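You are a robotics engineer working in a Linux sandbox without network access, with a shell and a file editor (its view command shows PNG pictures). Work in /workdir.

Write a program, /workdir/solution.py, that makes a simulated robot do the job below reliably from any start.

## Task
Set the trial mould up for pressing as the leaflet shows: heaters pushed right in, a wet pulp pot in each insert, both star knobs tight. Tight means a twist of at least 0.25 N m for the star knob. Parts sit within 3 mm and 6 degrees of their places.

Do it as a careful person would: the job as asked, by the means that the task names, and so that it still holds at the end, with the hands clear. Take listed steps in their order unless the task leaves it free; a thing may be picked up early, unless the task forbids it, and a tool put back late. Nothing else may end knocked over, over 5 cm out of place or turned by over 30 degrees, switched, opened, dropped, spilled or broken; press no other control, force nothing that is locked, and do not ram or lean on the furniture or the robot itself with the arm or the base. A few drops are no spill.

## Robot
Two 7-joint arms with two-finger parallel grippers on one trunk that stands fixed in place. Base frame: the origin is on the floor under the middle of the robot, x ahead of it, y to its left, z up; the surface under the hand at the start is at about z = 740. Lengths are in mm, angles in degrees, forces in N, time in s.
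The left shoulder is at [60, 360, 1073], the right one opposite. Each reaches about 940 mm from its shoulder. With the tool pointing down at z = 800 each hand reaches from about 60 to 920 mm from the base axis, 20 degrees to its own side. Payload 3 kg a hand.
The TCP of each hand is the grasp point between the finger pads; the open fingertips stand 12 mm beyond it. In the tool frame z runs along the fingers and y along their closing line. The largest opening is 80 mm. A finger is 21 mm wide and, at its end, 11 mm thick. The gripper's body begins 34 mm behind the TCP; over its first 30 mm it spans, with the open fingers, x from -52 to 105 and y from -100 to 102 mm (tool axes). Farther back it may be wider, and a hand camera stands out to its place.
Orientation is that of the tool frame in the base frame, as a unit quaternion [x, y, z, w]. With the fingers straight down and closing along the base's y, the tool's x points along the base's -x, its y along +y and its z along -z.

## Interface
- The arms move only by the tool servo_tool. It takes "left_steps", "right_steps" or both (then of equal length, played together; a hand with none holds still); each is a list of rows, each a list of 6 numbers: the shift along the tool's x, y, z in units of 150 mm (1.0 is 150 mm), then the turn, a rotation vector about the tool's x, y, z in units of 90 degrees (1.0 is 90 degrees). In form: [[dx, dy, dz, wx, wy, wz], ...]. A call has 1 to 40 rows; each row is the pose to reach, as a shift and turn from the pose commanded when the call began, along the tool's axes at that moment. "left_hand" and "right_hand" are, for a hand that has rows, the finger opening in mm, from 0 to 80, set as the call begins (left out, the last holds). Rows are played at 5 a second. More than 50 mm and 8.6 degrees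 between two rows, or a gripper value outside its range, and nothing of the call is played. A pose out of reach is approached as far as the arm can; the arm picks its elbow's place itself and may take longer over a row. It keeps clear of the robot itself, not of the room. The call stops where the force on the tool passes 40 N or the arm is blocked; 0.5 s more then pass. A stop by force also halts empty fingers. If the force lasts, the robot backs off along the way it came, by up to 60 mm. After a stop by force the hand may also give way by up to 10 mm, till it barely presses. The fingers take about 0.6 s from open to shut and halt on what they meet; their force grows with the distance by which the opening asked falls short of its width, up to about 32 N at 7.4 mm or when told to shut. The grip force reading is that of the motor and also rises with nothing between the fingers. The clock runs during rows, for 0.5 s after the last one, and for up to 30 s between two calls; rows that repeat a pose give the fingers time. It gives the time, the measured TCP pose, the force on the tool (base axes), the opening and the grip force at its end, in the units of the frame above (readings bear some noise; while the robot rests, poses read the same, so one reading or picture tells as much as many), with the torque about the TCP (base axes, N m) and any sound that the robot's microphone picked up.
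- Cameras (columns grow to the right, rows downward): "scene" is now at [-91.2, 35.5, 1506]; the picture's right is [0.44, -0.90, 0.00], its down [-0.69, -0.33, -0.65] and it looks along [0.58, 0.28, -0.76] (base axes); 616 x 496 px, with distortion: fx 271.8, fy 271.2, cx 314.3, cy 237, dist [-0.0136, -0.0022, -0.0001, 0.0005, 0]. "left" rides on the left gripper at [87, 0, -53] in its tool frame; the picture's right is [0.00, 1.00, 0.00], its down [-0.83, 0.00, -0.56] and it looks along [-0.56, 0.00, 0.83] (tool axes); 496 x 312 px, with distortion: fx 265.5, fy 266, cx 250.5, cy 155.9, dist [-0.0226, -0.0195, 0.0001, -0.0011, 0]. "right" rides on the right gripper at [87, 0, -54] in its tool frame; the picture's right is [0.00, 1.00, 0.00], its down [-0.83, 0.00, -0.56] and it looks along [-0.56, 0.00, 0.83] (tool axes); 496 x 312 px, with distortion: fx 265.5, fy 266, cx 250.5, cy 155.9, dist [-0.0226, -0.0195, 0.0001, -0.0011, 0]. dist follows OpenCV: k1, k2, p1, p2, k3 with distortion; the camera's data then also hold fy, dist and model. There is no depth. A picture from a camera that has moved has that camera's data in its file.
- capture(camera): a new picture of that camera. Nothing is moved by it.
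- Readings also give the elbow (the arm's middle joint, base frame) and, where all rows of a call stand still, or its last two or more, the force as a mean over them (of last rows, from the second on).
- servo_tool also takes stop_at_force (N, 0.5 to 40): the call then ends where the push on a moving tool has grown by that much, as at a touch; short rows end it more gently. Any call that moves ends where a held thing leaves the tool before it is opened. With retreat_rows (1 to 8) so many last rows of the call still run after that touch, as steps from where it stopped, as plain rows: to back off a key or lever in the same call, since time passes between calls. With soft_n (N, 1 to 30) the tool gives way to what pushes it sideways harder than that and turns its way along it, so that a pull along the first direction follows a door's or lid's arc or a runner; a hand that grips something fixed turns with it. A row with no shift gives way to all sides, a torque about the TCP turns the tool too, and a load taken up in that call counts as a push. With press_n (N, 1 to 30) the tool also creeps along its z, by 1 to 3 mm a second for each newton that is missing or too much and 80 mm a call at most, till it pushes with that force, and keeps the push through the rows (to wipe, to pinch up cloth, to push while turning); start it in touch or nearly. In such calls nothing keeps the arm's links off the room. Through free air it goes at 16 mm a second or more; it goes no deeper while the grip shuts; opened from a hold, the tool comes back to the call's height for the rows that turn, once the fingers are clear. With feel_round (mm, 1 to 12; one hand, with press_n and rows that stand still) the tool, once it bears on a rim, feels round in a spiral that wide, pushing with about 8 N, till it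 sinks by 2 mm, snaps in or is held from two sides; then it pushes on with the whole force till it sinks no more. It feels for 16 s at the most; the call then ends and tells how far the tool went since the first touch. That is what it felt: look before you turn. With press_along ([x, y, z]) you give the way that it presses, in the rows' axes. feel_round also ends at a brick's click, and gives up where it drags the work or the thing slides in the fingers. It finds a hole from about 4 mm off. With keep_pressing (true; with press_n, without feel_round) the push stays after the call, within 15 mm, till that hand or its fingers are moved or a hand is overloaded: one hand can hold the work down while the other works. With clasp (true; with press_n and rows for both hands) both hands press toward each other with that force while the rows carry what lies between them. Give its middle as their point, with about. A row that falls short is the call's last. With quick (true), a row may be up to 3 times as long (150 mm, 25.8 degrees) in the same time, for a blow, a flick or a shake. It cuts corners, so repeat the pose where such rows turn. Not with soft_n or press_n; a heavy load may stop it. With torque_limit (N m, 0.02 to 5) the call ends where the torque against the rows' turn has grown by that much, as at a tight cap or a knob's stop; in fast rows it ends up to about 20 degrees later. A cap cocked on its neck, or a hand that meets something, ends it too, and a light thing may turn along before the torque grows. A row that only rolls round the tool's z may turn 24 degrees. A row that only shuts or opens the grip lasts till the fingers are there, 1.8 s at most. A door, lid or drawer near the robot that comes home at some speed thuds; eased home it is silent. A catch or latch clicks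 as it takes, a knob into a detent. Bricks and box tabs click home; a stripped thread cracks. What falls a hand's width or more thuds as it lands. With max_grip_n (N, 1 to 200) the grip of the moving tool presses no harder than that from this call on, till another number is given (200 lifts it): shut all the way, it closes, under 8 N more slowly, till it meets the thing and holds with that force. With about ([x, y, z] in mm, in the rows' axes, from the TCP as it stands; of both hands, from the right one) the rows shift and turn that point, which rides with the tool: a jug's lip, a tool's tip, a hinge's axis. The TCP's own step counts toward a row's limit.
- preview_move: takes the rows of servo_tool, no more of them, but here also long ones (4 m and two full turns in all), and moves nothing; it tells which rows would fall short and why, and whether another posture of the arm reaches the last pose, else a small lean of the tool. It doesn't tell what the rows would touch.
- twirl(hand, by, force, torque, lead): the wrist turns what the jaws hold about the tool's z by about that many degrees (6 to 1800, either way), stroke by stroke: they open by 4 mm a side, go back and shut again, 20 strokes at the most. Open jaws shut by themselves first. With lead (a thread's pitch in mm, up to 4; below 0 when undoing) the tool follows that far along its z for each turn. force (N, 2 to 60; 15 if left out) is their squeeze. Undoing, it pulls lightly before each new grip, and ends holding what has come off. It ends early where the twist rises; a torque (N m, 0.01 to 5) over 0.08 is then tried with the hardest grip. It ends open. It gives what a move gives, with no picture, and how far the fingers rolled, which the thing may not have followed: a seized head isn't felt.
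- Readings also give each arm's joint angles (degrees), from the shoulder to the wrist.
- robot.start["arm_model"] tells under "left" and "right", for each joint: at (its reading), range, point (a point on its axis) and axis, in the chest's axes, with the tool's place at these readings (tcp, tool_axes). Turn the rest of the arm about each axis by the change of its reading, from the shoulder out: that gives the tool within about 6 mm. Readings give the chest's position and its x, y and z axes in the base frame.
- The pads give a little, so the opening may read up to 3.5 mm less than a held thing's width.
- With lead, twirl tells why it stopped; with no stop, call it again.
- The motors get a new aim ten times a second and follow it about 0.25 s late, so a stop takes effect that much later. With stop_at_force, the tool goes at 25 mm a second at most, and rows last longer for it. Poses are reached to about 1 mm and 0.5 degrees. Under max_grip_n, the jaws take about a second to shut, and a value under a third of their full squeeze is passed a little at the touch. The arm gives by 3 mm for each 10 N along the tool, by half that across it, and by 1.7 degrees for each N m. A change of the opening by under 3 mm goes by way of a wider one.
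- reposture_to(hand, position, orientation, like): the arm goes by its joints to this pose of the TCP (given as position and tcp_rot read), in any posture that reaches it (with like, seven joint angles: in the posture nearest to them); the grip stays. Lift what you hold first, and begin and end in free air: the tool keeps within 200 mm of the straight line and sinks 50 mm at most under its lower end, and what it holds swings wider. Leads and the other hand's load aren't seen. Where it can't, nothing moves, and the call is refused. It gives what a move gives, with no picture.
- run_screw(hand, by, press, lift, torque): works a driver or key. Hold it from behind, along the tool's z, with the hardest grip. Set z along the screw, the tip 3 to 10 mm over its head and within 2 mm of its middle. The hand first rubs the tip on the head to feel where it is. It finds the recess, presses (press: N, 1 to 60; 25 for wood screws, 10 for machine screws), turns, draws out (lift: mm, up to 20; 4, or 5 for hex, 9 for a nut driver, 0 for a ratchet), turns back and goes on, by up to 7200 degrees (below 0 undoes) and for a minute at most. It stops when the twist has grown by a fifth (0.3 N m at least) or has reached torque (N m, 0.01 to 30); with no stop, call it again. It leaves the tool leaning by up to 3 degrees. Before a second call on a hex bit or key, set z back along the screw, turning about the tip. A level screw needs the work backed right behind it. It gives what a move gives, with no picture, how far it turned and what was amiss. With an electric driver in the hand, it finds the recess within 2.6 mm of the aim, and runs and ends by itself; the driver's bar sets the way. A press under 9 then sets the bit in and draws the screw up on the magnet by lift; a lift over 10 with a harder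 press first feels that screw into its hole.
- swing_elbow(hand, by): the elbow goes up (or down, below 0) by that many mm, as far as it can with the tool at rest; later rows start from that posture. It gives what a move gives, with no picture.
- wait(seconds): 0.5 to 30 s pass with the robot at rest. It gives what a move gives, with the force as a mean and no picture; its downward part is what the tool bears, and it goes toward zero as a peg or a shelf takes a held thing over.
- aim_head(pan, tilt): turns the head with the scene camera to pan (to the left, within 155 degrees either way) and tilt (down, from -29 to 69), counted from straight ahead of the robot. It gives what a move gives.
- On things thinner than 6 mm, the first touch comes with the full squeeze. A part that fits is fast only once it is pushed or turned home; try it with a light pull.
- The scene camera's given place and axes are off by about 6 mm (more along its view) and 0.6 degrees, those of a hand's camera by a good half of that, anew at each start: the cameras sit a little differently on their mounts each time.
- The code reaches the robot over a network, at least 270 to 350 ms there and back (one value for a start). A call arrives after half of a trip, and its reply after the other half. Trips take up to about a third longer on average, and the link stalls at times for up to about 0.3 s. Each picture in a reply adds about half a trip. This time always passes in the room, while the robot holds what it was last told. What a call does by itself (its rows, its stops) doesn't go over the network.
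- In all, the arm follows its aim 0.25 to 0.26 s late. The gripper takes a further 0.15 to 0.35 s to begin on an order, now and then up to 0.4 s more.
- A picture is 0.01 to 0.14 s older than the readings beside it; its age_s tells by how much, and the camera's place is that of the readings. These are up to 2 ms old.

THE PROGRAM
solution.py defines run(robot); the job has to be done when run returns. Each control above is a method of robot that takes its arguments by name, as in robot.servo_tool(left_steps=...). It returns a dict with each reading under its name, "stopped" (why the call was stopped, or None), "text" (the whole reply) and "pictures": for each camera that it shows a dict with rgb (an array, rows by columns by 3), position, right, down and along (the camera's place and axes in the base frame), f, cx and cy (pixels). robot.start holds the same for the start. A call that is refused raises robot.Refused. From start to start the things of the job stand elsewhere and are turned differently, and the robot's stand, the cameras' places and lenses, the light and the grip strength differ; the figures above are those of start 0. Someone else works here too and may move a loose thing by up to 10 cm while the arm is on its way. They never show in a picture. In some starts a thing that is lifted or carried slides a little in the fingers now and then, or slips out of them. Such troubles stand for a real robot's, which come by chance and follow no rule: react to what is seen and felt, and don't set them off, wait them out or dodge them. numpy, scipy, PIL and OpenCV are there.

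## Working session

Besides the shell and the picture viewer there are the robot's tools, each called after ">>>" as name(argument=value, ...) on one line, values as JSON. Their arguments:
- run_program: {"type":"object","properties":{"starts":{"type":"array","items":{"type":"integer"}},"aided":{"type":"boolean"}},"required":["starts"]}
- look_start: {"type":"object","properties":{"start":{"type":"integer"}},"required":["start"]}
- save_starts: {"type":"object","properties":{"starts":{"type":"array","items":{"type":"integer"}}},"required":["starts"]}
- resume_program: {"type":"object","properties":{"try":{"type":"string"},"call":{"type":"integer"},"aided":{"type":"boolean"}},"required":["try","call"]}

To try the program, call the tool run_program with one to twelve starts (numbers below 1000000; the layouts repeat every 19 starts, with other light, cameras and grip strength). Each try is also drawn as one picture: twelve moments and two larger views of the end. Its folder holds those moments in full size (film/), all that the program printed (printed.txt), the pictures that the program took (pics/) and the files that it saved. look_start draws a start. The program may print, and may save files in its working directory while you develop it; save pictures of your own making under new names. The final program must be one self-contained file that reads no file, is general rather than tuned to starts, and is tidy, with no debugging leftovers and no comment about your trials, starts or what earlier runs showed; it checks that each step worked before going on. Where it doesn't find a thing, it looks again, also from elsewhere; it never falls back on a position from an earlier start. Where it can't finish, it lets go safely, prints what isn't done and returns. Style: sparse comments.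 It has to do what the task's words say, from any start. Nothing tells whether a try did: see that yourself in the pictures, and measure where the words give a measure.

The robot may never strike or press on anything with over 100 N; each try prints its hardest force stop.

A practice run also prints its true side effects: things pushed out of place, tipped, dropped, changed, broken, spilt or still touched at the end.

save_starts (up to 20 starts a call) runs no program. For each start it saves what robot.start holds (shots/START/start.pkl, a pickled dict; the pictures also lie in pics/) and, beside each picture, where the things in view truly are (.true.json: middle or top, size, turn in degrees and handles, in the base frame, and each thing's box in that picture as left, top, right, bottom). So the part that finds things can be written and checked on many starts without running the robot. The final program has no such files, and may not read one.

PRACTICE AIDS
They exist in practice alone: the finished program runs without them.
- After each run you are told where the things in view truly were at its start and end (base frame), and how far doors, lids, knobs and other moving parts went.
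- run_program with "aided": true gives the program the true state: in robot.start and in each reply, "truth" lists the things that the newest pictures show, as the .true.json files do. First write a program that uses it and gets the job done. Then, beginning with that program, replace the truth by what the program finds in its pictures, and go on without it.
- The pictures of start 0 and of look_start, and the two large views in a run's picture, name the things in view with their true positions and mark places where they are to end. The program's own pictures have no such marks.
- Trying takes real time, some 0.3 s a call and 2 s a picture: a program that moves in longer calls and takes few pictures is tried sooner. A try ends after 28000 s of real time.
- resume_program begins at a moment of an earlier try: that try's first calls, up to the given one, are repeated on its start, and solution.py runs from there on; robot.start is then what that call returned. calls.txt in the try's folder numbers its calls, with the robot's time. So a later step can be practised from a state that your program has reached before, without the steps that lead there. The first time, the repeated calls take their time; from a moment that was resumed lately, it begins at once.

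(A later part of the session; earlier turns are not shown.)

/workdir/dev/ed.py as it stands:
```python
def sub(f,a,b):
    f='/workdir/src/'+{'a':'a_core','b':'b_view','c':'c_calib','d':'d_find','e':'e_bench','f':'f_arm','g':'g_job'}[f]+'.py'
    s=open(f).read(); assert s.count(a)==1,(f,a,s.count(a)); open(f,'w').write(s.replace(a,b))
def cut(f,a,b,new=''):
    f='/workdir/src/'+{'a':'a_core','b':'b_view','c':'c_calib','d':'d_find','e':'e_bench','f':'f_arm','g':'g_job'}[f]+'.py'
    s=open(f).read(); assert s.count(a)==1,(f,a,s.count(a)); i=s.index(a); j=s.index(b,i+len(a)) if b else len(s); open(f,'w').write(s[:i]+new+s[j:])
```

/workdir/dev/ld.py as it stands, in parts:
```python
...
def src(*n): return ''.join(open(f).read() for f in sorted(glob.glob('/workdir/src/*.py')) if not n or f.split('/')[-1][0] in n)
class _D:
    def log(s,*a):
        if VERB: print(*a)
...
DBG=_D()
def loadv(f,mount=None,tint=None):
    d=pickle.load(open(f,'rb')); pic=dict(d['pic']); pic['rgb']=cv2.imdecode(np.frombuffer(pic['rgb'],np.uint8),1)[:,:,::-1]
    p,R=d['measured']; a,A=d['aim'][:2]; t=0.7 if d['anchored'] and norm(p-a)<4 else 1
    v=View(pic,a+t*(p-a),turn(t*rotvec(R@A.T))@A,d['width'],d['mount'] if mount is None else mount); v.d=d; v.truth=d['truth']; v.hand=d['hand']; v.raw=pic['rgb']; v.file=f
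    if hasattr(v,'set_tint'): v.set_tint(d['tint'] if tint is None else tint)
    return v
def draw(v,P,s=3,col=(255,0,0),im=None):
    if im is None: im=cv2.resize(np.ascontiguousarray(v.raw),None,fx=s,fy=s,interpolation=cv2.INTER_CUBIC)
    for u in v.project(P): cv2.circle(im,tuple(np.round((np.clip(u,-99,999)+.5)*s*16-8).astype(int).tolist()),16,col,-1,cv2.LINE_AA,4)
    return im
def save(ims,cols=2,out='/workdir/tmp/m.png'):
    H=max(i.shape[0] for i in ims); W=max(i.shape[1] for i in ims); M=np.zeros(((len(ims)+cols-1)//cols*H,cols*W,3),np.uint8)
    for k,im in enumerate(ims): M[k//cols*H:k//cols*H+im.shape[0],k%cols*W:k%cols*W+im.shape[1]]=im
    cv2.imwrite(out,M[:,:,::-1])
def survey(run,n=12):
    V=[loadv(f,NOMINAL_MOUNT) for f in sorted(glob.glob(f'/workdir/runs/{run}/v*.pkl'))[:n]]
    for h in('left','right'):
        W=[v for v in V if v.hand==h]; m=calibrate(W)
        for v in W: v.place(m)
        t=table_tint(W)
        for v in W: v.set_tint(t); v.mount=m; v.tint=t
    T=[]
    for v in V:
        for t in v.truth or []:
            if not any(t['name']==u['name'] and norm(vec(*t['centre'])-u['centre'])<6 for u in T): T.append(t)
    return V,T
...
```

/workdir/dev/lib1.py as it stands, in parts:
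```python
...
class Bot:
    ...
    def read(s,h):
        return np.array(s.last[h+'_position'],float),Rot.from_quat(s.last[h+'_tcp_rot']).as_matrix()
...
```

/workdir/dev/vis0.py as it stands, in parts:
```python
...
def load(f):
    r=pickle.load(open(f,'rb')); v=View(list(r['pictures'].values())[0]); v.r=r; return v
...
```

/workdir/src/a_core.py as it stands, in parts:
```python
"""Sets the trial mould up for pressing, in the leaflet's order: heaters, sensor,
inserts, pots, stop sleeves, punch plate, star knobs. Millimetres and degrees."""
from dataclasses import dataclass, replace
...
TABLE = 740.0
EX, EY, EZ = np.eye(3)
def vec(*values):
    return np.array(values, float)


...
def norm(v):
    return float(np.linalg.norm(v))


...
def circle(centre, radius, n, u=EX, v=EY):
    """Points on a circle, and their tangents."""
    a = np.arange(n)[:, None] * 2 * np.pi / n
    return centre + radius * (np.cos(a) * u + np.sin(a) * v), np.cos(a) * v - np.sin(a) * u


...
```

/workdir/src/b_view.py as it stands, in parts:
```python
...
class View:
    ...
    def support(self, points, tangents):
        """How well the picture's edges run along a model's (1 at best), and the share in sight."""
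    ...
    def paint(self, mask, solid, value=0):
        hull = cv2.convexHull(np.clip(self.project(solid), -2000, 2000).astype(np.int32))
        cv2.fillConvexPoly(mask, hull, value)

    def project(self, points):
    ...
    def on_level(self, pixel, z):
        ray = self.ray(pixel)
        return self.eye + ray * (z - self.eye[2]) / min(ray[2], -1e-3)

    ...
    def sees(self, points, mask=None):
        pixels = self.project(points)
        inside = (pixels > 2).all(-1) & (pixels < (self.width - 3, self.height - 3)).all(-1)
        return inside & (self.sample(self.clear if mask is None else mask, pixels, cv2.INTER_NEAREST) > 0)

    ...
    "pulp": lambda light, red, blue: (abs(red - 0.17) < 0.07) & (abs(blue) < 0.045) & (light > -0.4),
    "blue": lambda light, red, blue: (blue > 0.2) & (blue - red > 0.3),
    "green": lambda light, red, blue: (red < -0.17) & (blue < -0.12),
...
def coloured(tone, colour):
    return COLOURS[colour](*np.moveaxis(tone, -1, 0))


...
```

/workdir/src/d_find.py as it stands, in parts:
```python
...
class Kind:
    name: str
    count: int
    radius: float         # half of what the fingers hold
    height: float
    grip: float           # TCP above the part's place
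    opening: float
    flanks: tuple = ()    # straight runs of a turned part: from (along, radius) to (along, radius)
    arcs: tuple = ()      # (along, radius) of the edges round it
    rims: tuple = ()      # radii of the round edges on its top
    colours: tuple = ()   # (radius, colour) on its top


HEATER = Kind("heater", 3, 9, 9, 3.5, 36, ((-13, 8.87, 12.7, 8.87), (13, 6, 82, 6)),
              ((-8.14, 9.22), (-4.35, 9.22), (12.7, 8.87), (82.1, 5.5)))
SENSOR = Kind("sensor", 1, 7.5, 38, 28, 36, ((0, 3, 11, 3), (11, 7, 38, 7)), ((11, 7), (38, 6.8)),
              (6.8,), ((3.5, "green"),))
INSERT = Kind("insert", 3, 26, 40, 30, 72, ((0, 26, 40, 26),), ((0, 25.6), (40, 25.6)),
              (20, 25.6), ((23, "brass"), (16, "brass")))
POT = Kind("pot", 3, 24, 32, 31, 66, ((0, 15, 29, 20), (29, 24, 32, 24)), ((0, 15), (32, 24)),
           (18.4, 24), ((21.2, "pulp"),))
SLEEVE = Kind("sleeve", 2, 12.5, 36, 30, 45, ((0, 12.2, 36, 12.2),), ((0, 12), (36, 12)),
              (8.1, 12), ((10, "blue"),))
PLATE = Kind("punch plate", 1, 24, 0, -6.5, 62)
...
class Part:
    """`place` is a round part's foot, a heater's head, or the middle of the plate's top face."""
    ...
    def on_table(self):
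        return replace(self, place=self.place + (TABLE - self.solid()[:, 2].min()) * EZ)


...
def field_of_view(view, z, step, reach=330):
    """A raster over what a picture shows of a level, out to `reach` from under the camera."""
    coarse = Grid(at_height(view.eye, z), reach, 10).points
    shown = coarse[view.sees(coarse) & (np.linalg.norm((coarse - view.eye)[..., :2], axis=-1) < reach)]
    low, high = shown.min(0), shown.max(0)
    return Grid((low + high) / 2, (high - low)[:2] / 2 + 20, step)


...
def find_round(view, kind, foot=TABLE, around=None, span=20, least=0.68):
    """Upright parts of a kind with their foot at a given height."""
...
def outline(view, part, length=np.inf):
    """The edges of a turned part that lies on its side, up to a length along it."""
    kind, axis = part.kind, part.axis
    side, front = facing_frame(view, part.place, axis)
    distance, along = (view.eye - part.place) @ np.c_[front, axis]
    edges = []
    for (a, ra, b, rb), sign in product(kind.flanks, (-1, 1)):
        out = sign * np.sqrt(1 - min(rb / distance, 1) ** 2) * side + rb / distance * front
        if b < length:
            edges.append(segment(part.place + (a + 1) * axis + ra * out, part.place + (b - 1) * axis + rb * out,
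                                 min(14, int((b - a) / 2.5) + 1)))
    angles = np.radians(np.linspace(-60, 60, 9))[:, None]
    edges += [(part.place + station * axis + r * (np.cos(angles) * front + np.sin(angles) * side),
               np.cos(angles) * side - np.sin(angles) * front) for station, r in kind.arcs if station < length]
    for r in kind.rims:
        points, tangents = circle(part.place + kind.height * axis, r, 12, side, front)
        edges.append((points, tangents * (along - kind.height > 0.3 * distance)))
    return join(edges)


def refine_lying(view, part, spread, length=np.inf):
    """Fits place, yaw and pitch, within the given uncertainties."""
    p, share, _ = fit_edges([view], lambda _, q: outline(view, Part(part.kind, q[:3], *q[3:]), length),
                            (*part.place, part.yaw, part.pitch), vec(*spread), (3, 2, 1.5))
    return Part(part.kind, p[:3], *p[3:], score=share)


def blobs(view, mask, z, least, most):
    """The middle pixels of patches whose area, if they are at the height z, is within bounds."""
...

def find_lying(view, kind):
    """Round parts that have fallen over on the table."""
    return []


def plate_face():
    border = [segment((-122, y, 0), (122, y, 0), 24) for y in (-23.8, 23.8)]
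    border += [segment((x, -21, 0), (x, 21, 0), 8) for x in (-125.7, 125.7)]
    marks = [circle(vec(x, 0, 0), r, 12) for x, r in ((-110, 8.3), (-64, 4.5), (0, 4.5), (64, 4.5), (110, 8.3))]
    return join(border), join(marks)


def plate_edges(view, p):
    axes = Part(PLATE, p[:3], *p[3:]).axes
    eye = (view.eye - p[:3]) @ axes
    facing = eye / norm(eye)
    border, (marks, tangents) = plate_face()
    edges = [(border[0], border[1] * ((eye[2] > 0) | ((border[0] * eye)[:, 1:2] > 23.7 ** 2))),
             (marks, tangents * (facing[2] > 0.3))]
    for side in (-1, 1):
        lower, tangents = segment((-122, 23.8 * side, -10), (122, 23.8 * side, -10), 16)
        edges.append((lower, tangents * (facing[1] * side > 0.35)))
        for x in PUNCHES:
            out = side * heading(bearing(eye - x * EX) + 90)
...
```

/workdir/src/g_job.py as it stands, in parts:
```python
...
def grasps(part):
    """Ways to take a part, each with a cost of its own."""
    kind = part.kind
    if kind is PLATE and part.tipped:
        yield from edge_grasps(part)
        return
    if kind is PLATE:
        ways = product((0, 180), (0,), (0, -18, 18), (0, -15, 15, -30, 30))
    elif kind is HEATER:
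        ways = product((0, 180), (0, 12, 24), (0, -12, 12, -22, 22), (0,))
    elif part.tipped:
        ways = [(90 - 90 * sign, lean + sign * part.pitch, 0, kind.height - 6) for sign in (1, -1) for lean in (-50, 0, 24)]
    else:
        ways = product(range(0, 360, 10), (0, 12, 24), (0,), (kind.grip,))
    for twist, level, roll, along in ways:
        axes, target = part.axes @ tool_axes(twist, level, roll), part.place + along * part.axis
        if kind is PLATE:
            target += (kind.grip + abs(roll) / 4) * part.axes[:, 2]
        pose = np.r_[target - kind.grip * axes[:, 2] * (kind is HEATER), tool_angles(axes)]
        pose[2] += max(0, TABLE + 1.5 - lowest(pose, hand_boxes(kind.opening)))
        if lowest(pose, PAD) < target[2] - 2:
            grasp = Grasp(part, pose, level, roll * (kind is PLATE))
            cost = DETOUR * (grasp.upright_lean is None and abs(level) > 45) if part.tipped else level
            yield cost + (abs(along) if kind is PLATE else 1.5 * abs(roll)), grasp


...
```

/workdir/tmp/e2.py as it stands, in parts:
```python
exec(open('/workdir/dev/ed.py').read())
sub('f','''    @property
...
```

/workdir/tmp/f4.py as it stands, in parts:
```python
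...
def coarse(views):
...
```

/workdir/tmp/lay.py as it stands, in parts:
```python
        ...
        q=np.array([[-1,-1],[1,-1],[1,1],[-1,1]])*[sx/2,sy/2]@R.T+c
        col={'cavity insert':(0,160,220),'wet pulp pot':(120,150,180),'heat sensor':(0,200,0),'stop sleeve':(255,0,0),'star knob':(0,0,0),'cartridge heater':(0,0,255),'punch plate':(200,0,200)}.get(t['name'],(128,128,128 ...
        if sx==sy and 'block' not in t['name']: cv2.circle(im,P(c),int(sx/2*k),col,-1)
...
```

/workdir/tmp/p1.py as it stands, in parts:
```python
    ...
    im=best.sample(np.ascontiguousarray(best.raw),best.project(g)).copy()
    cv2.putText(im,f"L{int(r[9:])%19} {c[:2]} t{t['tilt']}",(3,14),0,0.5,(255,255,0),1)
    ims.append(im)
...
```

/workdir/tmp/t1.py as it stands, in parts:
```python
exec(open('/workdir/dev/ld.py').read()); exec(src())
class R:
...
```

View /workdir/tmp/m.png

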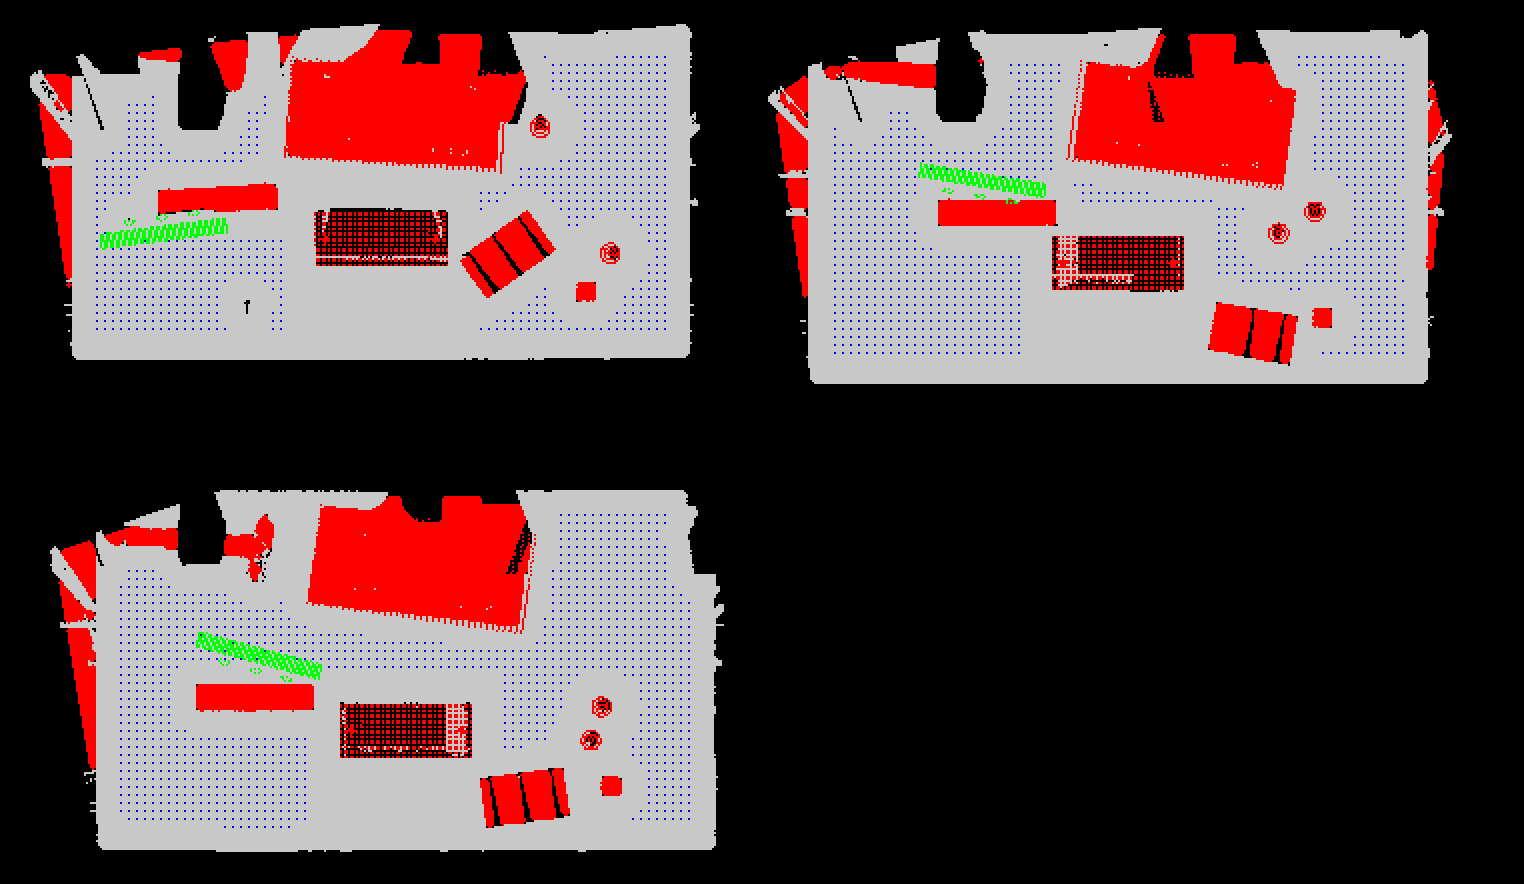

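```bash
cd /workdir; cat > tmp/l0.py <<'E'
exec(open('/workdir/dev/ld.py').read()); exec(src())
np.set_printoptions(precision=1,suppress=True)
ims=[]; NAMES={'heat sensor':SENSOR,'stop sleeve':SLEEVE,'wet pulp pot':POT,'cavity insert':INSERT}
for run in ('029_start35','029_start21','029_start26'):
    got={}
    for f in sorted(glob.glob(f'runs/{run}/v*.pkl'))[12:]:
        d=pickle.load(open(f,'rb'))
        ts=[t for t in d['truth'] or [] if t['name'] in NAMES and t['tilt']>50 and t['centre'][2]<770 and norm((vec(*t['centre'])-d['aim'][0])[:2])<60]
        for t in ts:
            v=loadv(f); c=vec(*t['centre']); u=v.project(c).astype(int); r=int(45*265/norm(v.eye-c))
            if got.setdefault(t['name'],0)>=2: continue
            got[t['name']]+=1
            im=np.pad(v.raw,((r,r),(r,r),(0,0)))[u[1]:u[1]+2*r,u[0]:u[0]+2*r]
            im=cv2.resize(np.ascontiguousarray(im),(190,190),interpolation=cv2.INTER_CUBIC); cv2.putText(im,f[-8:-4]+f" t{t['tilt']}",(3,12),0,0.45,(255,255,0)); ims.append(im)
            if got[t['name']]==1: print(run,f[-8:],t)
save(ims,8)
E
python3 tmp/l0.py
```

```text
029_start35 v015.pkl {'name': 'heat sensor', 'centre': [551.0, -286.0, 748.0], 'size': [15.0, 15.0, 38.0], 'yaw': -101.0, 'tilt': 90, 'foot_top_z': [737.0, 758.0]}
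029_start35 v021.pkl {'name': 'stop sleeve', 'centre': [747.0, -242.0, 753.0], 'size': [25.0, 25.0, 36.0], 'yaw': 60.0, 'tilt': 90, 'foot_top_z': [735.0, 770.0]}
029_start35 v026.pkl {'name': 'wet pulp pot', 'centre': [722.0, 516.0, 758.0], 'size': [48.0, 48.0, 32.0], 'yaw': -22.0, 'tilt': 71, 'foot_top_z': [728.0, 788.0]}
029_start35 v031.pkl {'name': 'cavity insert', 'centre': [662.0, 394.0, 766.0], 'size': [52.0, 52.0, 40.0], 'yaw': 151.0, 'tilt': 90, 'foot_top_z': [730.0, 803.0]}
029_start21 v015.pkl {'name': 'heat sensor', 'centre': [755.0, -51.0, 748.0], 'size': [15.0, 15.0, 38.0], 'yaw': 80.0, 'tilt': 90, 'foot_top_z': [737.0, 758.0]}
029_start21 v021.pkl {'name': 'stop sleeve', 'centre': [597.0, -177.0, 753.0], 'size': [25.0, 25.0, 36.0], 'yaw': 140.0, 'tilt': 90, 'foot_top_z': [736.0, 769.0]}
029_start21 v026.pkl {'name': 'wet pulp pot', 'centre': [656.0, 673.0, 758.0], 'size': [48.0, 48.0, 32.0], 'yaw': -106.0, 'tilt': 71, 'foot_top_z': [721.0, 795.0]}
029_start21 v031.pkl {'name': 'cavity insert', 'centre': [766.0, 62.0, 766.0], 'size': [52.0, 52.0, 40.0], 'yaw': 100.0, 'tilt': 90, 'foot_top_z': [736.0, 797.0]}
029_start26 v015.pkl {'name': 'heat sensor', 'centre': [654.0, 31.0, 748.0], 'size': [15.0, 15.0, 38.0], 'yaw': -110.0, 'tilt': 90, 'foot_top_z': [737.0, 758.0]}
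029_start26 v020.pkl {'name': 'stop sleeve', 'centre': [546.0, -73.0, 753.0], 'size': [25.0, 25.0, 36.0], 'yaw': 69.0, 'tilt': 90, 'foot_top_z': [737.0, 769.0]}
029_start26 v025.pkl {'name': 'wet pulp pot', 'centre': [655.0, -61.0, 758.0], 'size': [48.0, 48.0, 32.0], 'yaw': 9.0, 'tilt': 71, 'foot_top_z': [728.0, 789.0]}
029_start26 v030.pkl {'name': 'cavity insert', 'centre': [559.0, -162.0, 766.0], 'size': [52.0, 52.0, 40.0], 'yaw': 100.0, 'tilt': 90, 'foot_top_z': [735.0, 797.0]}
```

View /workdir/tmp/m.png

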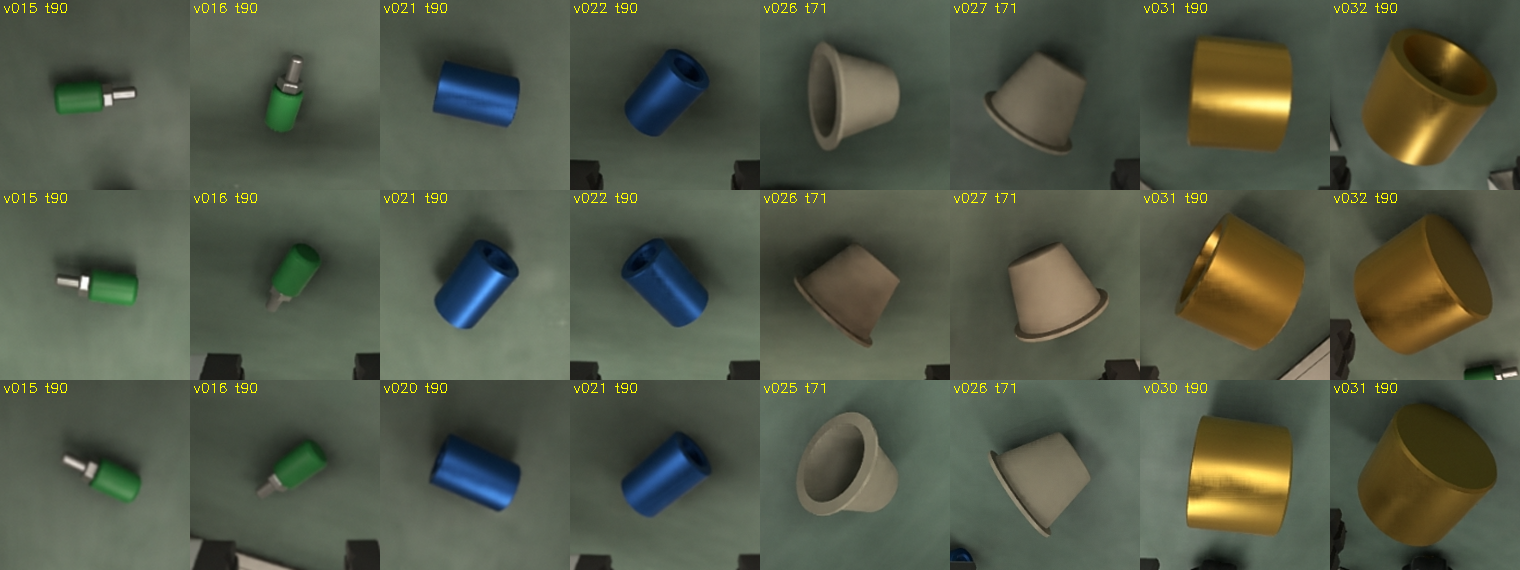

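```bash
cd /workdir; python3 - <<'E'
exec(open('/workdir/dev/ed.py').read())
cut('d',"def find_lying(view, kind):","def plate_face():",'''def find_lying(view, kind):
    """Round parts that have fallen over on the table."""
    def rated(part):
        return replace(part, score=float(np.prod(view.support(*outline(view, part)))))

    def guess(yaw):
        part = Part(kind, np.zeros(3), yaw, 71.0 if kind is POT else 90.0).on_table()
        body = part.place + kind.body * part.axis
        return rated(replace(part, place=part.place + view.on_level(pixel, body[2]) - body))

    found, area = [], 4 * kind.radius * (kind.height - kind.body)
    mask = cv2.morphologyEx(coloured(view.tone, kind.colours[0][1]).astype(np.uint8), cv2.MORPH_CLOSE, np.ones((3, 3)))
    for pixel in blobs(view, mask, TABLE + kind.radius, 0.5 * area, 2 * area) if kind.body else ():
        guesses = [max(map(guess, range(yaw, yaw + 45, 5)), key=lambda part: part.score) for yaw in range(0, 360, 45)]
        fits = [rated(refine_lying(view, part, (4, 4, 0.1, 8, 0.1), reaches=(5, 3, 1.5)))
                for part in sorted(guesses, key=lambda part: -part.score)[:4]]
        DBG.log("lying", kind.name, [(round(f.yaw), round(f.score, 2)) for f in fits])  #DBG
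        found.append(max(fits, key=lambda part: part.score))
    return [part for part in found if part.score > LEAST]
LEAST=0.2


''')
sub('d',"def refine_lying(view, part, spread, length=np.inf):","def refine_lying(view, part, spread, length=np.inf, reaches=(3, 2, 1.5)):")
sub('d',"vec(*spread), (3, 2, 1.5))","vec(*spread), reaches)")
sub('d',"    colours: tuple = ()   # (radius, colour) on its top\n","    colours: tuple = ()   # (radius, colour) on its top\n    body: float = 0.0     # how far along it the middle of its coloured body is\n")
sub('d','''((0, 3, 11, 3), (11, 7, 38, 7)), ((11, 7), (38, 6.8)),
              (6.8,), ((3.5, "green"),))''','''((0, 3, 11, 3), (15, 7.4, 38, 7.4)), ((0, 2.8), (15, 7), (38, 6.8)),
              (6.8,), ((3.5, "green"),), 26.5)''')
sub('d','''(16, "brass")))''','''(16, "brass")), 20)''')
sub('d','''((21.2, "pulp"),))''','''((21.2, "pulp"),), 18)''')
sub('d','''((10, "blue"),))''','''((10, "blue"),), 18)''')
E
cat > tmp/l1.py <<'E'
exec(open('/workdir/dev/ld.py').read()); exec(src())
np.set_printoptions(precision=1,suppress=True,linewidth=200)
NAMES={'heat sensor':SENSOR,'stop sleeve':SLEEVE,'wet pulp pot':POT,'cavity insert':INSERT}
name=[n for n in NAMES if sys.argv[1] in n][0]; kind=NAMES[name]; ims=[]
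for run in ('029_start35','029_start21','029_start26'):
    for f in sorted(glob.glob(f'runs/{run}/v*.pkl'))[13:]:
        v=loadv(f)
        ts=[t for t in v.truth or [] if t['name']==name]
        ly=[t for t in ts if t['tilt']>50 and t['centre'][2]<770 and v.sees(vec(*t['centre'])[None])[0] and norm(v.eye-t['centre'])<450]
        t0=time.time(); L=find_lying(v,kind); t0=time.time()-t0; U=find_round(v,kind)
        out=''
        for t in ly:
            c=vec(*t['centre']); m=[p for p in L if norm(p.middle-c)<15]
            out+=f" L d{norm(v.eye-c):.0f} "+(f"{m[0].score:.2f} y{m[0].yaw%360:.0f} {m[0].middle-c}" if m else 'MISS')
            if len(ims)<32 and (not m or m[0].score<0.65 or len(ims)<3):
                u=v.project(c); r=int(45*265/norm(v.eye-c)); s=190/(2*r)
                v2=v.raw; 
                im=draw(v,outline(v,m[0])[0][outline(v,m[0])[1].any(1)],s) if m else cv2.resize(np.ascontiguousarray(v.raw*(0.6+0.4*coloured(v.tone,kind.colours[0][1]))[...,None]).astype(np.uint8),None,fx=s,fy=s)
                x,y=(u*s).astype(int); im=np.ascontiguousarray(np.pad(im,((95,95),(95,95),(0,0)))[y:y+190,x:x+190]); cv2.putText(im,run[-2:]+f[-8:-4]+(f" {m[0].score:.2f}" if m else ''),(3,12),0,0.45,(255,255,0)); ims.append(im)
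        fp=[round(p.score,2) for p in L if not any(norm(p.middle-t['centre'])<15 for t in ly) and p.score>0.4]
        fu=[round(p.score,2) for p in U if not any(norm(p.middle-t['centre'])<10 and t['tilt']<20 for t in ts)]
        if out or fp or fu: print(run[-2:],f[-8:-4],out,'FP' if fp else '',fp or '','FU' if fu else '',fu or '')
save(ims,8)
E
python3 tmp/l1.py sensor
```

```text
35 v015  L d155 0.79 y349 [ 0.6  0.1 -0.6]    
35 v016  L d129 0.70 y350 [-0.3  0.7 -0.6]    
35 v017  L d241 0.63 y352 [ 2.6 -0.4 -0.6]    
35 v019  L d207 0.70 y350 [ 1.   0.2 -0.6]    
35 v020  L d179 0.60 y349 [ 1.1  0.7 -0.6]    
35 v023  L d336 0.75 y349 [ 2.8 -0.7 -0.6]   FU [0.84]
35 v037  L d357 0.72 y348 [-1.4 -0.6 -0.6]    
35 v039  L d371 0.69 y355 [ 0.1 -1.  -0.6]    
21 v015  L d160 0.68 y175 [-0.4  1.  -0.6]    
21 v016  L d153 0.62 y170 [-2.4  0.4 -0.6]    
21 v017  L d237 0.72 y172 [-0.3  1.2 -0.6]    
21 v018  L d196 0.64 y167 [-3.2 -0.6 -0.6]   FU [0.72]
21 v019  L d260 0.64 y168 [-2.   0.8 -0.6]    
21 v020  L d169 MISS FP [0.49]  
21 v021  L d303 0.33 y171 [-5.4 -4.4 -0.6]    
21 v023  L d300 MISS    
21 v032  L d237 0.79 y172 [ 0.7  1.5 -0.6]    
21 v033  L d259 0.67 y172 [-1.9  0.5 -0.6]    
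21 v039  L d418 0.54 y171 [-0.5  0.  -0.6]    
21 v041  L d439 0.57 y169 [ 1.  -0.1 -0.6]    
26 v015  L d162 0.72 y159 [-1.6 -1.4 -0.6]    
26 v016  L d149 0.55 y162 [-1.5  0.8 -0.6]    
26 v017  L d242 0.69 y157 [ 0.4 -0.7 -0.6]    
26 v020  L d247 0.34 y165 [-3.4 -4.4 -0.6]    
26 v021  L d250 MISS    
26 v022  L d266 0.62 y157 [-0.2 -0.8 -0.6]    
26 v027  L d266 0.63 y161 [-1.2  0.2 -0.6]    
26 v032  L d333 MISS    
26 v036  L d424 0.59 y145 [-4.4 -2.1 -0.6]    
26 v038  L d411 0.63 y161 [-2.4 -0.8 -0.6]    
26 v040  L d376 0.61 y156 [-3.8 -0.5 -0.6]    
26 v042  L d398 0.58 y161 [-2.6  1.6 -0.6]    
```

View /workdir/tmp/m.png

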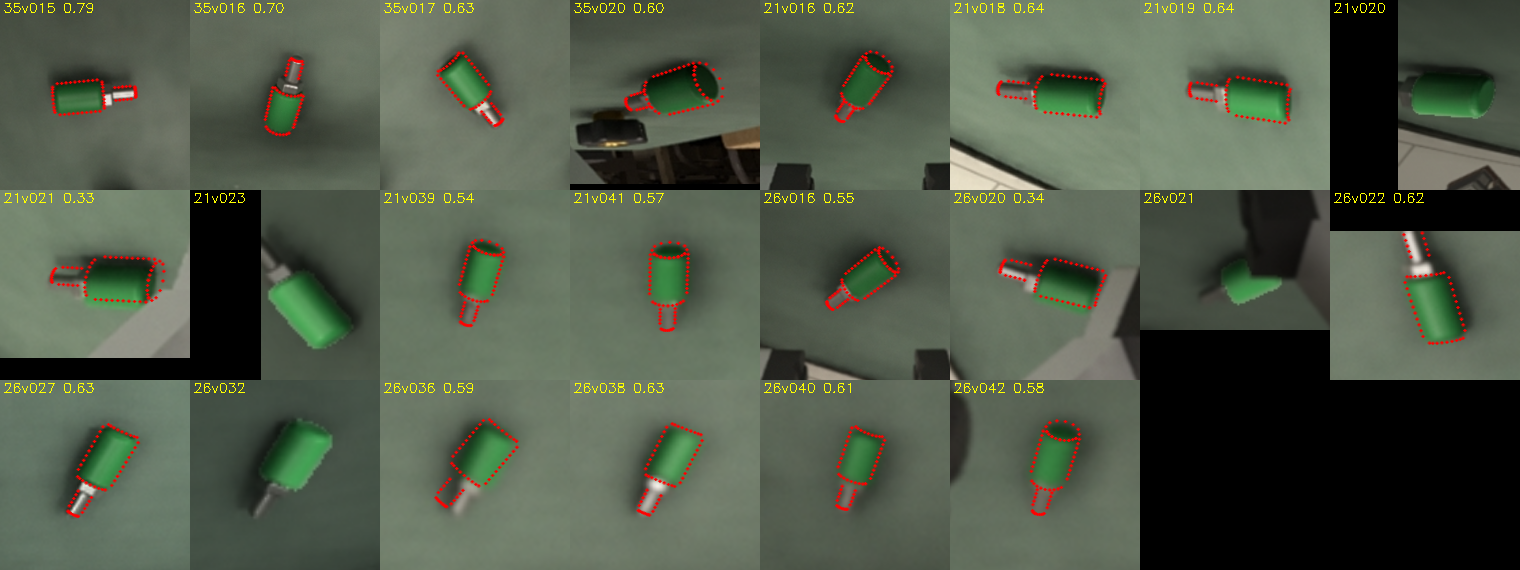

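```bash
cd /workdir; python3 tmp/l1.py sleeve; cp tmp/m.png tmp/m1.png; echo POT;  python3 tmp/l1.py pot; cp tmp/m.png tmp/m2.png; echo INSERT; python3 tmp/l1.py insert; python3 -c "
import cv2,numpy as np
cv2.imwrite('tmp/m.png',np.vstack([cv2.imread(f'tmp/{n}.png')[:380] for n in ('m1','m2','m')]))"
```

```text
35 v017  FP [0.68, 0.66]  
35 v018  FP [0.49]  
35 v019  FP [0.42]  
35 v021  L d153 0.96 y330 [-0.  -0.1 -0.8]    
35 v022  L d137 0.90 y329 [-1.5  0.2 -0.8]    
35 v023  L d232 0.89 y150 [ 1.2 -0.7 -0.8] FP [0.42]  
35 v037  FP [0.61]  
35 v039  L d399 0.92 y329 [-0.9 -0.8 -0.8] FP [0.44]  
21 v015  FP [0.62]  
21 v017  FP [0.72]  
21 v018  FP [0.45]  
21 v019  FP [0.63]  
21 v021  L d156 0.89 y50 [ 0.3 -0.1 -0.8]    
21 v022  L d139 0.90 y49 [-0.9 -0.3 -0.8]    
21 v023  L d237 0.97 y50 [-0.4  0.6 -0.8]    
21 v037  L d351 0.83 y230 [ 0.6 -0.5 -0.8] FP [0.64]  
21 v039  L d349 0.93 y230 [-0.   0.1 -0.8]    
26 v018  FP [0.47]  
26 v020  L d154 0.91 y159 [ 0.9 -0.7 -0.8]    
26 v021  L d137 0.90 y339 [ 0.1 -0.4 -0.8]    
26 v022  L d240 0.87 y159 [ 1.8 -0.5 -0.8]    
26 v025  L d157 0.95 y159 [ 1.1 -0.4 -0.8]    
26 v028  FP [0.64]  
26 v031  L d143 0.95 y159 [ 2.2  0.2 -0.8]    
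26 v032  L d239 0.95 y339 [ 0.3 -1.3 -0.8]    
26 v033  FP [0.7]  
26 v036  L d342 0.87 y338 [-0.8 -0.2 -0.8]    
26 v038  L d360 0.87 y339 [-0.1 -1.2 -0.8]    
26 v040  L d400 0.81 y166 [ 0.6  0.7 -0.8]    
26 v042  L d398 0.84 y340 [-1.   0.7 -0.8] FP [0.51]  
POT
35 v023  FP [0.4]  
35 v026  L d153 MISS    
35 v027  L d131 MISS    
35 v028  L d233 MISS    
35 v031  L d207 MISS    
35 v033  L d307 0.63 y256 [-5.3 -8.1  1.4]   FU [0.75]
35 v034  FP [0.61, 0.57]  
35 v035  FP [0.45]  
35 v036  FP [0.54, 0.49]  
35 v037  FP [0.46]  
35 v038  L d381 MISS    
35 v040  L d434 MISS    
35 v043  FP [0.63]  
35 v045  FP [0.64]  
21 v023  FP [0.49]  
21 v026  L d164 MISS    
21 v027  L d135 0.57 y106 [ 4.  -4.7  1.4]    
21 v028  L d246 MISS    
21 v030  FP [0.42]  
21 v036  L d444 0.61 y314 [ 0.1 -1.5  1.4] FP [0.65, 0.51]  
21 v038  L d429 0.71 y315 [-0.1 -1.5  1.4] FP [0.51]  
21 v040  L d365 0.65 y317 [0.9 2.1 1.4] FP [0.63, 0.41]  
21 v042  L d384 0.58 y313 [-2.1  0.6  1.4] FP [0.58]  
21 v043  FP [0.54, 0.4]  
26 v022  FP [0.43]  
26 v024  FP [0.4]  
26 v025  L d145 MISS    
26 v026  L d125 MISS    
26 v027  L d234 0.49 y30 [-12.2  -1.9   1.4]    
26 v032  L d288 0.45 y39 [-14.1  -0.6   1.4]    
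26 v033  FP [0.6, 0.51]  
26 v034  FP [0.41]  
26 v035  FP [0.51, 0.52]  
26 v036  FP [0.43]  
26 v038  L d369 0.57 y174 [-4.2 -1.1  1.4]    
26 v040  L d400 0.55 y159 [-5.   0.6  1.4]    
26 v041  FP [0.62]  
26 v042  FP [0.64]  
26 v043  FP [0.61]  
26 v044  FP [0.61]  
INSERTTraceback (most recent call last):
  File "/workdir/tmp/l1.py", line 10, in <module>
    t0=time.time(); L=find_lying(v,kind); t0=time.time()-t0; U=find_round(v,kind)
                                                               ~~~~~~~~~~^^^^^^^^
  File "<string>", line 476, in find_round
  File "<string>", line 465, in field_of_view
    return umr_minimum(a, axis, None, out, keepdims, initial, where)
ValueError: zero-size array to reduction operation minimum which has no identity
```

View /workdir/tmp/m.png

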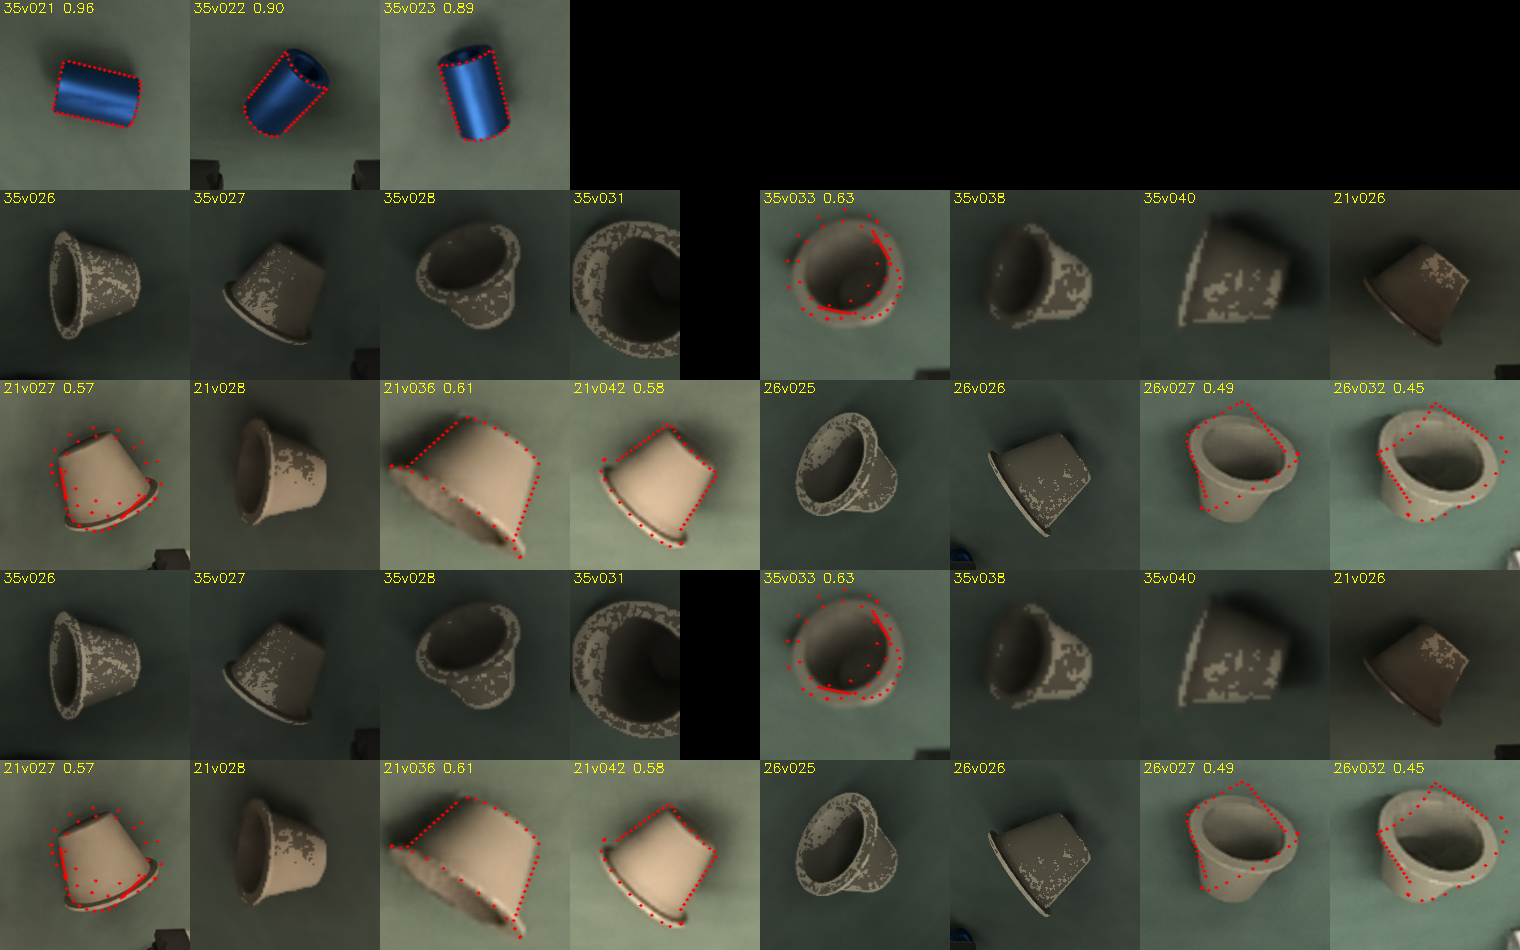

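```bash
cd /workdir; cat > tmp/l2.py <<'E'
exec(open('/workdir/dev/ld.py').read()); exec(src())
np.set_printoptions(precision=2,suppress=True,linewidth=200)
for run,ns in (('029_start35',(26,27,28,40)),('029_start21',(26,27,28,40)),('029_start26',(25,26,27,40))):
    for n in ns:
        v=loadv(f'runs/{run}/v{n:03d}.pkl'); t=[t for t in v.truth if 'pot' in t['name'] and t['tilt']>50][0]
        m=np.zeros_like(v.clear); c=vec(*t['centre']); v.paint(m,c+np.vstack([circle(0,11,12,a,b)[0] for a,b in ((EX,EY),(EX,EZ),(EY,EZ))]),1)
        T=v.tone[m>0]; print(run,n,*[np.percentile(T[:,k],(5,50,95)) for k in range(3)],np.percentile(T[:,1]-T[:,2],(5,50,95)))
E
python3 tmp/l2.py
```

```text
029_start35 26 [-0.7   0.14  0.18] [0.17 0.19 0.19] [-0.06 -0.05 -0.04] [0.21 0.23 0.24]
029_start35 27 [-0.33 -0.2  -0.08] [0.18 0.19 0.19] [-0.08 -0.06 -0.04] [0.23 0.24 0.26]
029_start35 28 [-1.07 -0.49 -0.02] [0.14 0.17 0.2 ] [-0.1  -0.05 -0.04] [0.2  0.23 0.26]
029_start35 40 [-0.14 -0.01  0.03] [0.17 0.18 0.2 ] [-0.06 -0.05 -0.04] [0.23 0.23 0.24]
029_start21 26 [-0.53 -0.44 -0.28] [0.16 0.18 0.2 ] [-0.07 -0.05 -0.04] [0.21 0.23 0.26]
029_start21 27 [-0.11  0.03  0.08] [0.17 0.18 0.19] [-0.05 -0.04 -0.03] [0.2  0.22 0.23]
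029_start21 28 [-0.67 -0.04  0.05] [0.17 0.18 0.19] [-0.06 -0.04 -0.02] [0.2  0.22 0.24]
029_start21 40 [0.06 0.12 0.14] [0.17 0.18 0.18] [-0.03 -0.02 -0.01] [0.19 0.2  0.21]
029_start26 25 [-1.11 -0.25  0.06] [0.11 0.17 0.19] [-0.12 -0.05 -0.03] [0.19 0.22 0.26]
029_start26 26 [-0.1  -0.02  0.01] [0.17 0.18 0.19] [-0.07 -0.06 -0.05] [0.23 0.24 0.25]
029_start26 27 [-1.19 -0.48  0.09] [0.13 0.17 0.19] [-0.13 -0.05 -0.03] [0.2  0.23 0.28]
029_start26 40 [-0.62 -0.08  0.11] [0.17 0.18 0.2 ] [-0.07 -0.05 -0.03] [0.21 0.23 0.25]
```

```bash
cd /workdir; python3 - <<'E'
exec(open('/workdir/dev/ed.py').read())
sub('b','''    "blue": lambda''','''    "beige": lambda light, red, blue: (abs(red - 0.17) < 0.08) & (abs(red - blue - 0.23) < 0.08),
    "blue": lambda''')
sub('d',"    body: float = 0.0     # how far along it the middle of its coloured body is\n","    body: tuple = ()      # (along, colour) of the middle of its coloured side\n")
sub('d','''((3.5, "green"),), 26.5)''','''((3.5, "green"),), (26.5, "green"))''')
sub('d','''(16, "brass")), 20)''','''(16, "brass")), (20, "brass"))''')
sub('d','''((21.2, "pulp"),), 18)''','''((21.2, "pulp"),), (20, "beige"))''')
sub('d','''((10, "blue"),), 18)''','''((10, "blue"),), (18, "blue"))''')
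sub('d',"kind.body * part.axis","along * part.axis")
sub('d',"""    found, area = [], 4 * kind.radius * (kind.height - kind.body)
    mask = cv2.morphologyEx(coloured(view.tone, kind.colours[0][1]).astype(np.uint8), cv2.MORPH_CLOSE, np.ones((3, 3)))
    for pixel in blobs(view, mask, TABLE + kind.radius, 0.5 * area, 2 * area) if kind.body else ():""",
"""    along, colour = kind.body
    found, area = [], 4 * kind.radius * (kind.height - along)
    mask = cv2.morphologyEx(coloured(view.tone, colour).astype(np.uint8), cv2.MORPH_CLOSE, np.ones((3, 3)))
    for pixel in blobs(view, mask, TABLE + kind.radius, 0.5 * area, 2.4 * area):""")
sub('d',"""        out = sign * np.sqrt(1 - min(rb / distance, 1) ** 2) * side + rb / distance * front
        if b < length:
""","""        ahead = (ra + (rb - ra) * (along - a) / (b - a)) / distance
        if b < length:
            out = sign * np.sqrt(max(1 - ahead ** 2, 0)) * side + np.clip(ahead, -1, 1) * front
""")
sub('d',"""    low, high = shown.min(0), shown.max(0)
""","""    low, high = (shown.min(0), shown.max(0)) if len(shown) else (coarse[0, 0], coarse[0, 0])
""")
sub('d',"((0, 15, 29, 20), (29, 24, 32, 24)), ((0, 15), (32, 24)),","((0, 14.3, 29, 20.7), (29, 24, 32, 24)), ((0, 14), (32, 24)),")
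E
sed -i 's/kind.colours\[0\]\[1\]/kind.body[1]/; s/m\[0\].score<0.65/m[0].score<0.8/' tmp/l1.py
python3 tmp/l1.py pot; cp tmp/m.png tmp/m2.png; echo INSERT; python3 tmp/l1.py insert; python3 -c "
import cv2,numpy as np
cv2.imwrite('tmp/m.png',np.vstack([cv2.imread(f'tmp/{n}.png')[:570] for n in ('m2','m')]))"
```

```text
35 v018  FP [0.42]  
35 v024  FP [0.5]  
35 v026  L d153 0.73 y244 [-1.1 -0.8  0.7]    
35 v027  L d131 0.58 y245 [-0.2  1.   0.7]    
35 v028  L d233 0.72 y244 [-1.  -0.9  0.7]    
35 v031  L d207 0.43 y186 [ -1.9 -12.8   0.7]    
35 v033  L d307 0.68 y249 [-3.5 -8.8  0.7]   FU [0.75]
35 v034  FP [0.42, 0.61, 0.57]  
35 v036  FP [0.55, 0.51]  
35 v038  L d381 0.74 y244 [-2.1 -2.   0.7]    
35 v040  L d434 0.76 y245 [-2.9  1.1  0.7]    
35 v043  FP [0.61]  
21 v019  FP [0.47]  
21 v026  L d164 0.65 y314 [ 0.1 -1.   0.7]    
21 v027  L d135 0.63 y318 [-0.6  0.7  0.7]    
21 v028  L d246 0.75 y317 [ 0.6 -2.   0.7]    
21 v036  L d444 0.61 y317 [-0.7 -1.4  0.7] FP [0.52]  
21 v038  L d429 0.74 y316 [-0.4 -1.6  0.7] FP [0.52]  
21 v040  L d365 0.73 y317 [-0.5  0.5  0.7]    
21 v042  L d384 0.68 y318 [-1.6 -0.3  0.7] FP [0.68]  
21 v043  FP [0.53]  
26 v025  L d145 0.59 y167 [-1.3 -0.3  0.7]    
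26 v026  L d125 0.68 y165 [-0.   0.2  0.7]    
26 v027  L d234 0.76 y170 [ 0.2 -0.   0.7]    
26 v028  FP [0.4]  
26 v032  L d288 0.73 y170 [-1.1 -0.8  0.7]    
26 v033  FP [0.57, 0.55]  
26 v034  FP [0.41]  
26 v035  FP [0.54, 0.53]  
26 v038  L d369 0.69 y171 [-2.6 -1.2  0.7]    
26 v040  L d400 0.68 y163 [-2.5 -0.3  0.7]    
INSERT
35 v024  FP [0.47]  
35 v029  FP [0.43]  
35 v031  L d140 0.88 y61 [-0.7  0.2 -0. ]    
35 v032  L d120 0.81 y61 [ 0.9  0.4 -0. ]    
35 v033  L d224 0.92 y62 [-0.5 -1.6 -0. ]    
35 v034  FP [0.55, 0.58]  
35 v038  L d348 0.93 y61 [-1.6 -0.2 -0. ]    
35 v041  L d439 MISS    
35 v043  L d444 0.46 y62 [-0.6 -0.1  0. ]    
35 v045  FP [0.66]  
21 v024  FP [0.46]  
21 v028  FP [0.55]  
21 v029  FP [0.41]  
21 v031  L d149 0.80 y10 [-1.2  1.9 -0. ]    
21 v032  L d141 0.90 y190 [ 1.5  1.1 -0. ]    
21 v033  L d227 0.84 y188 [-1.1 -0.6 -0. ]    
21 v034  FP [0.62]  
21 v036  FP [0.63]  
21 v039  FP [0.9]  
21 v041  L d397 0.84 y189 [ 2.3  0.2 -0. ]    
21 v043  FP [0.63]  
26 v023  FP [0.56]  
26 v030  L d145 0.93 y189 [ 0.7  0.2 -0. ]    
26 v031  L d135 0.89 y190 [ 3.   1.4 -0. ]    
26 v032  L d220 0.88 y11 [ 0.8 -1.  -0. ]    
26 v033  FP [0.69, 0.56]  
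26 v035  FP [0.5]  
26 v036  L d323 0.78 y191 [-1.4  0.3 -0. ]    
26 v038  L d337 0.92 y190 [-0.6 -0.5 -0. ]    
26 v040  L d441 0.50 y276 [ 1.7  5.  -0. ]    
26 v042  L d447 0.41 y11 [-3.3 12.2 -0. ]    
26 v043  FP [0.56]  
26 v044  FP [0.67]  
```

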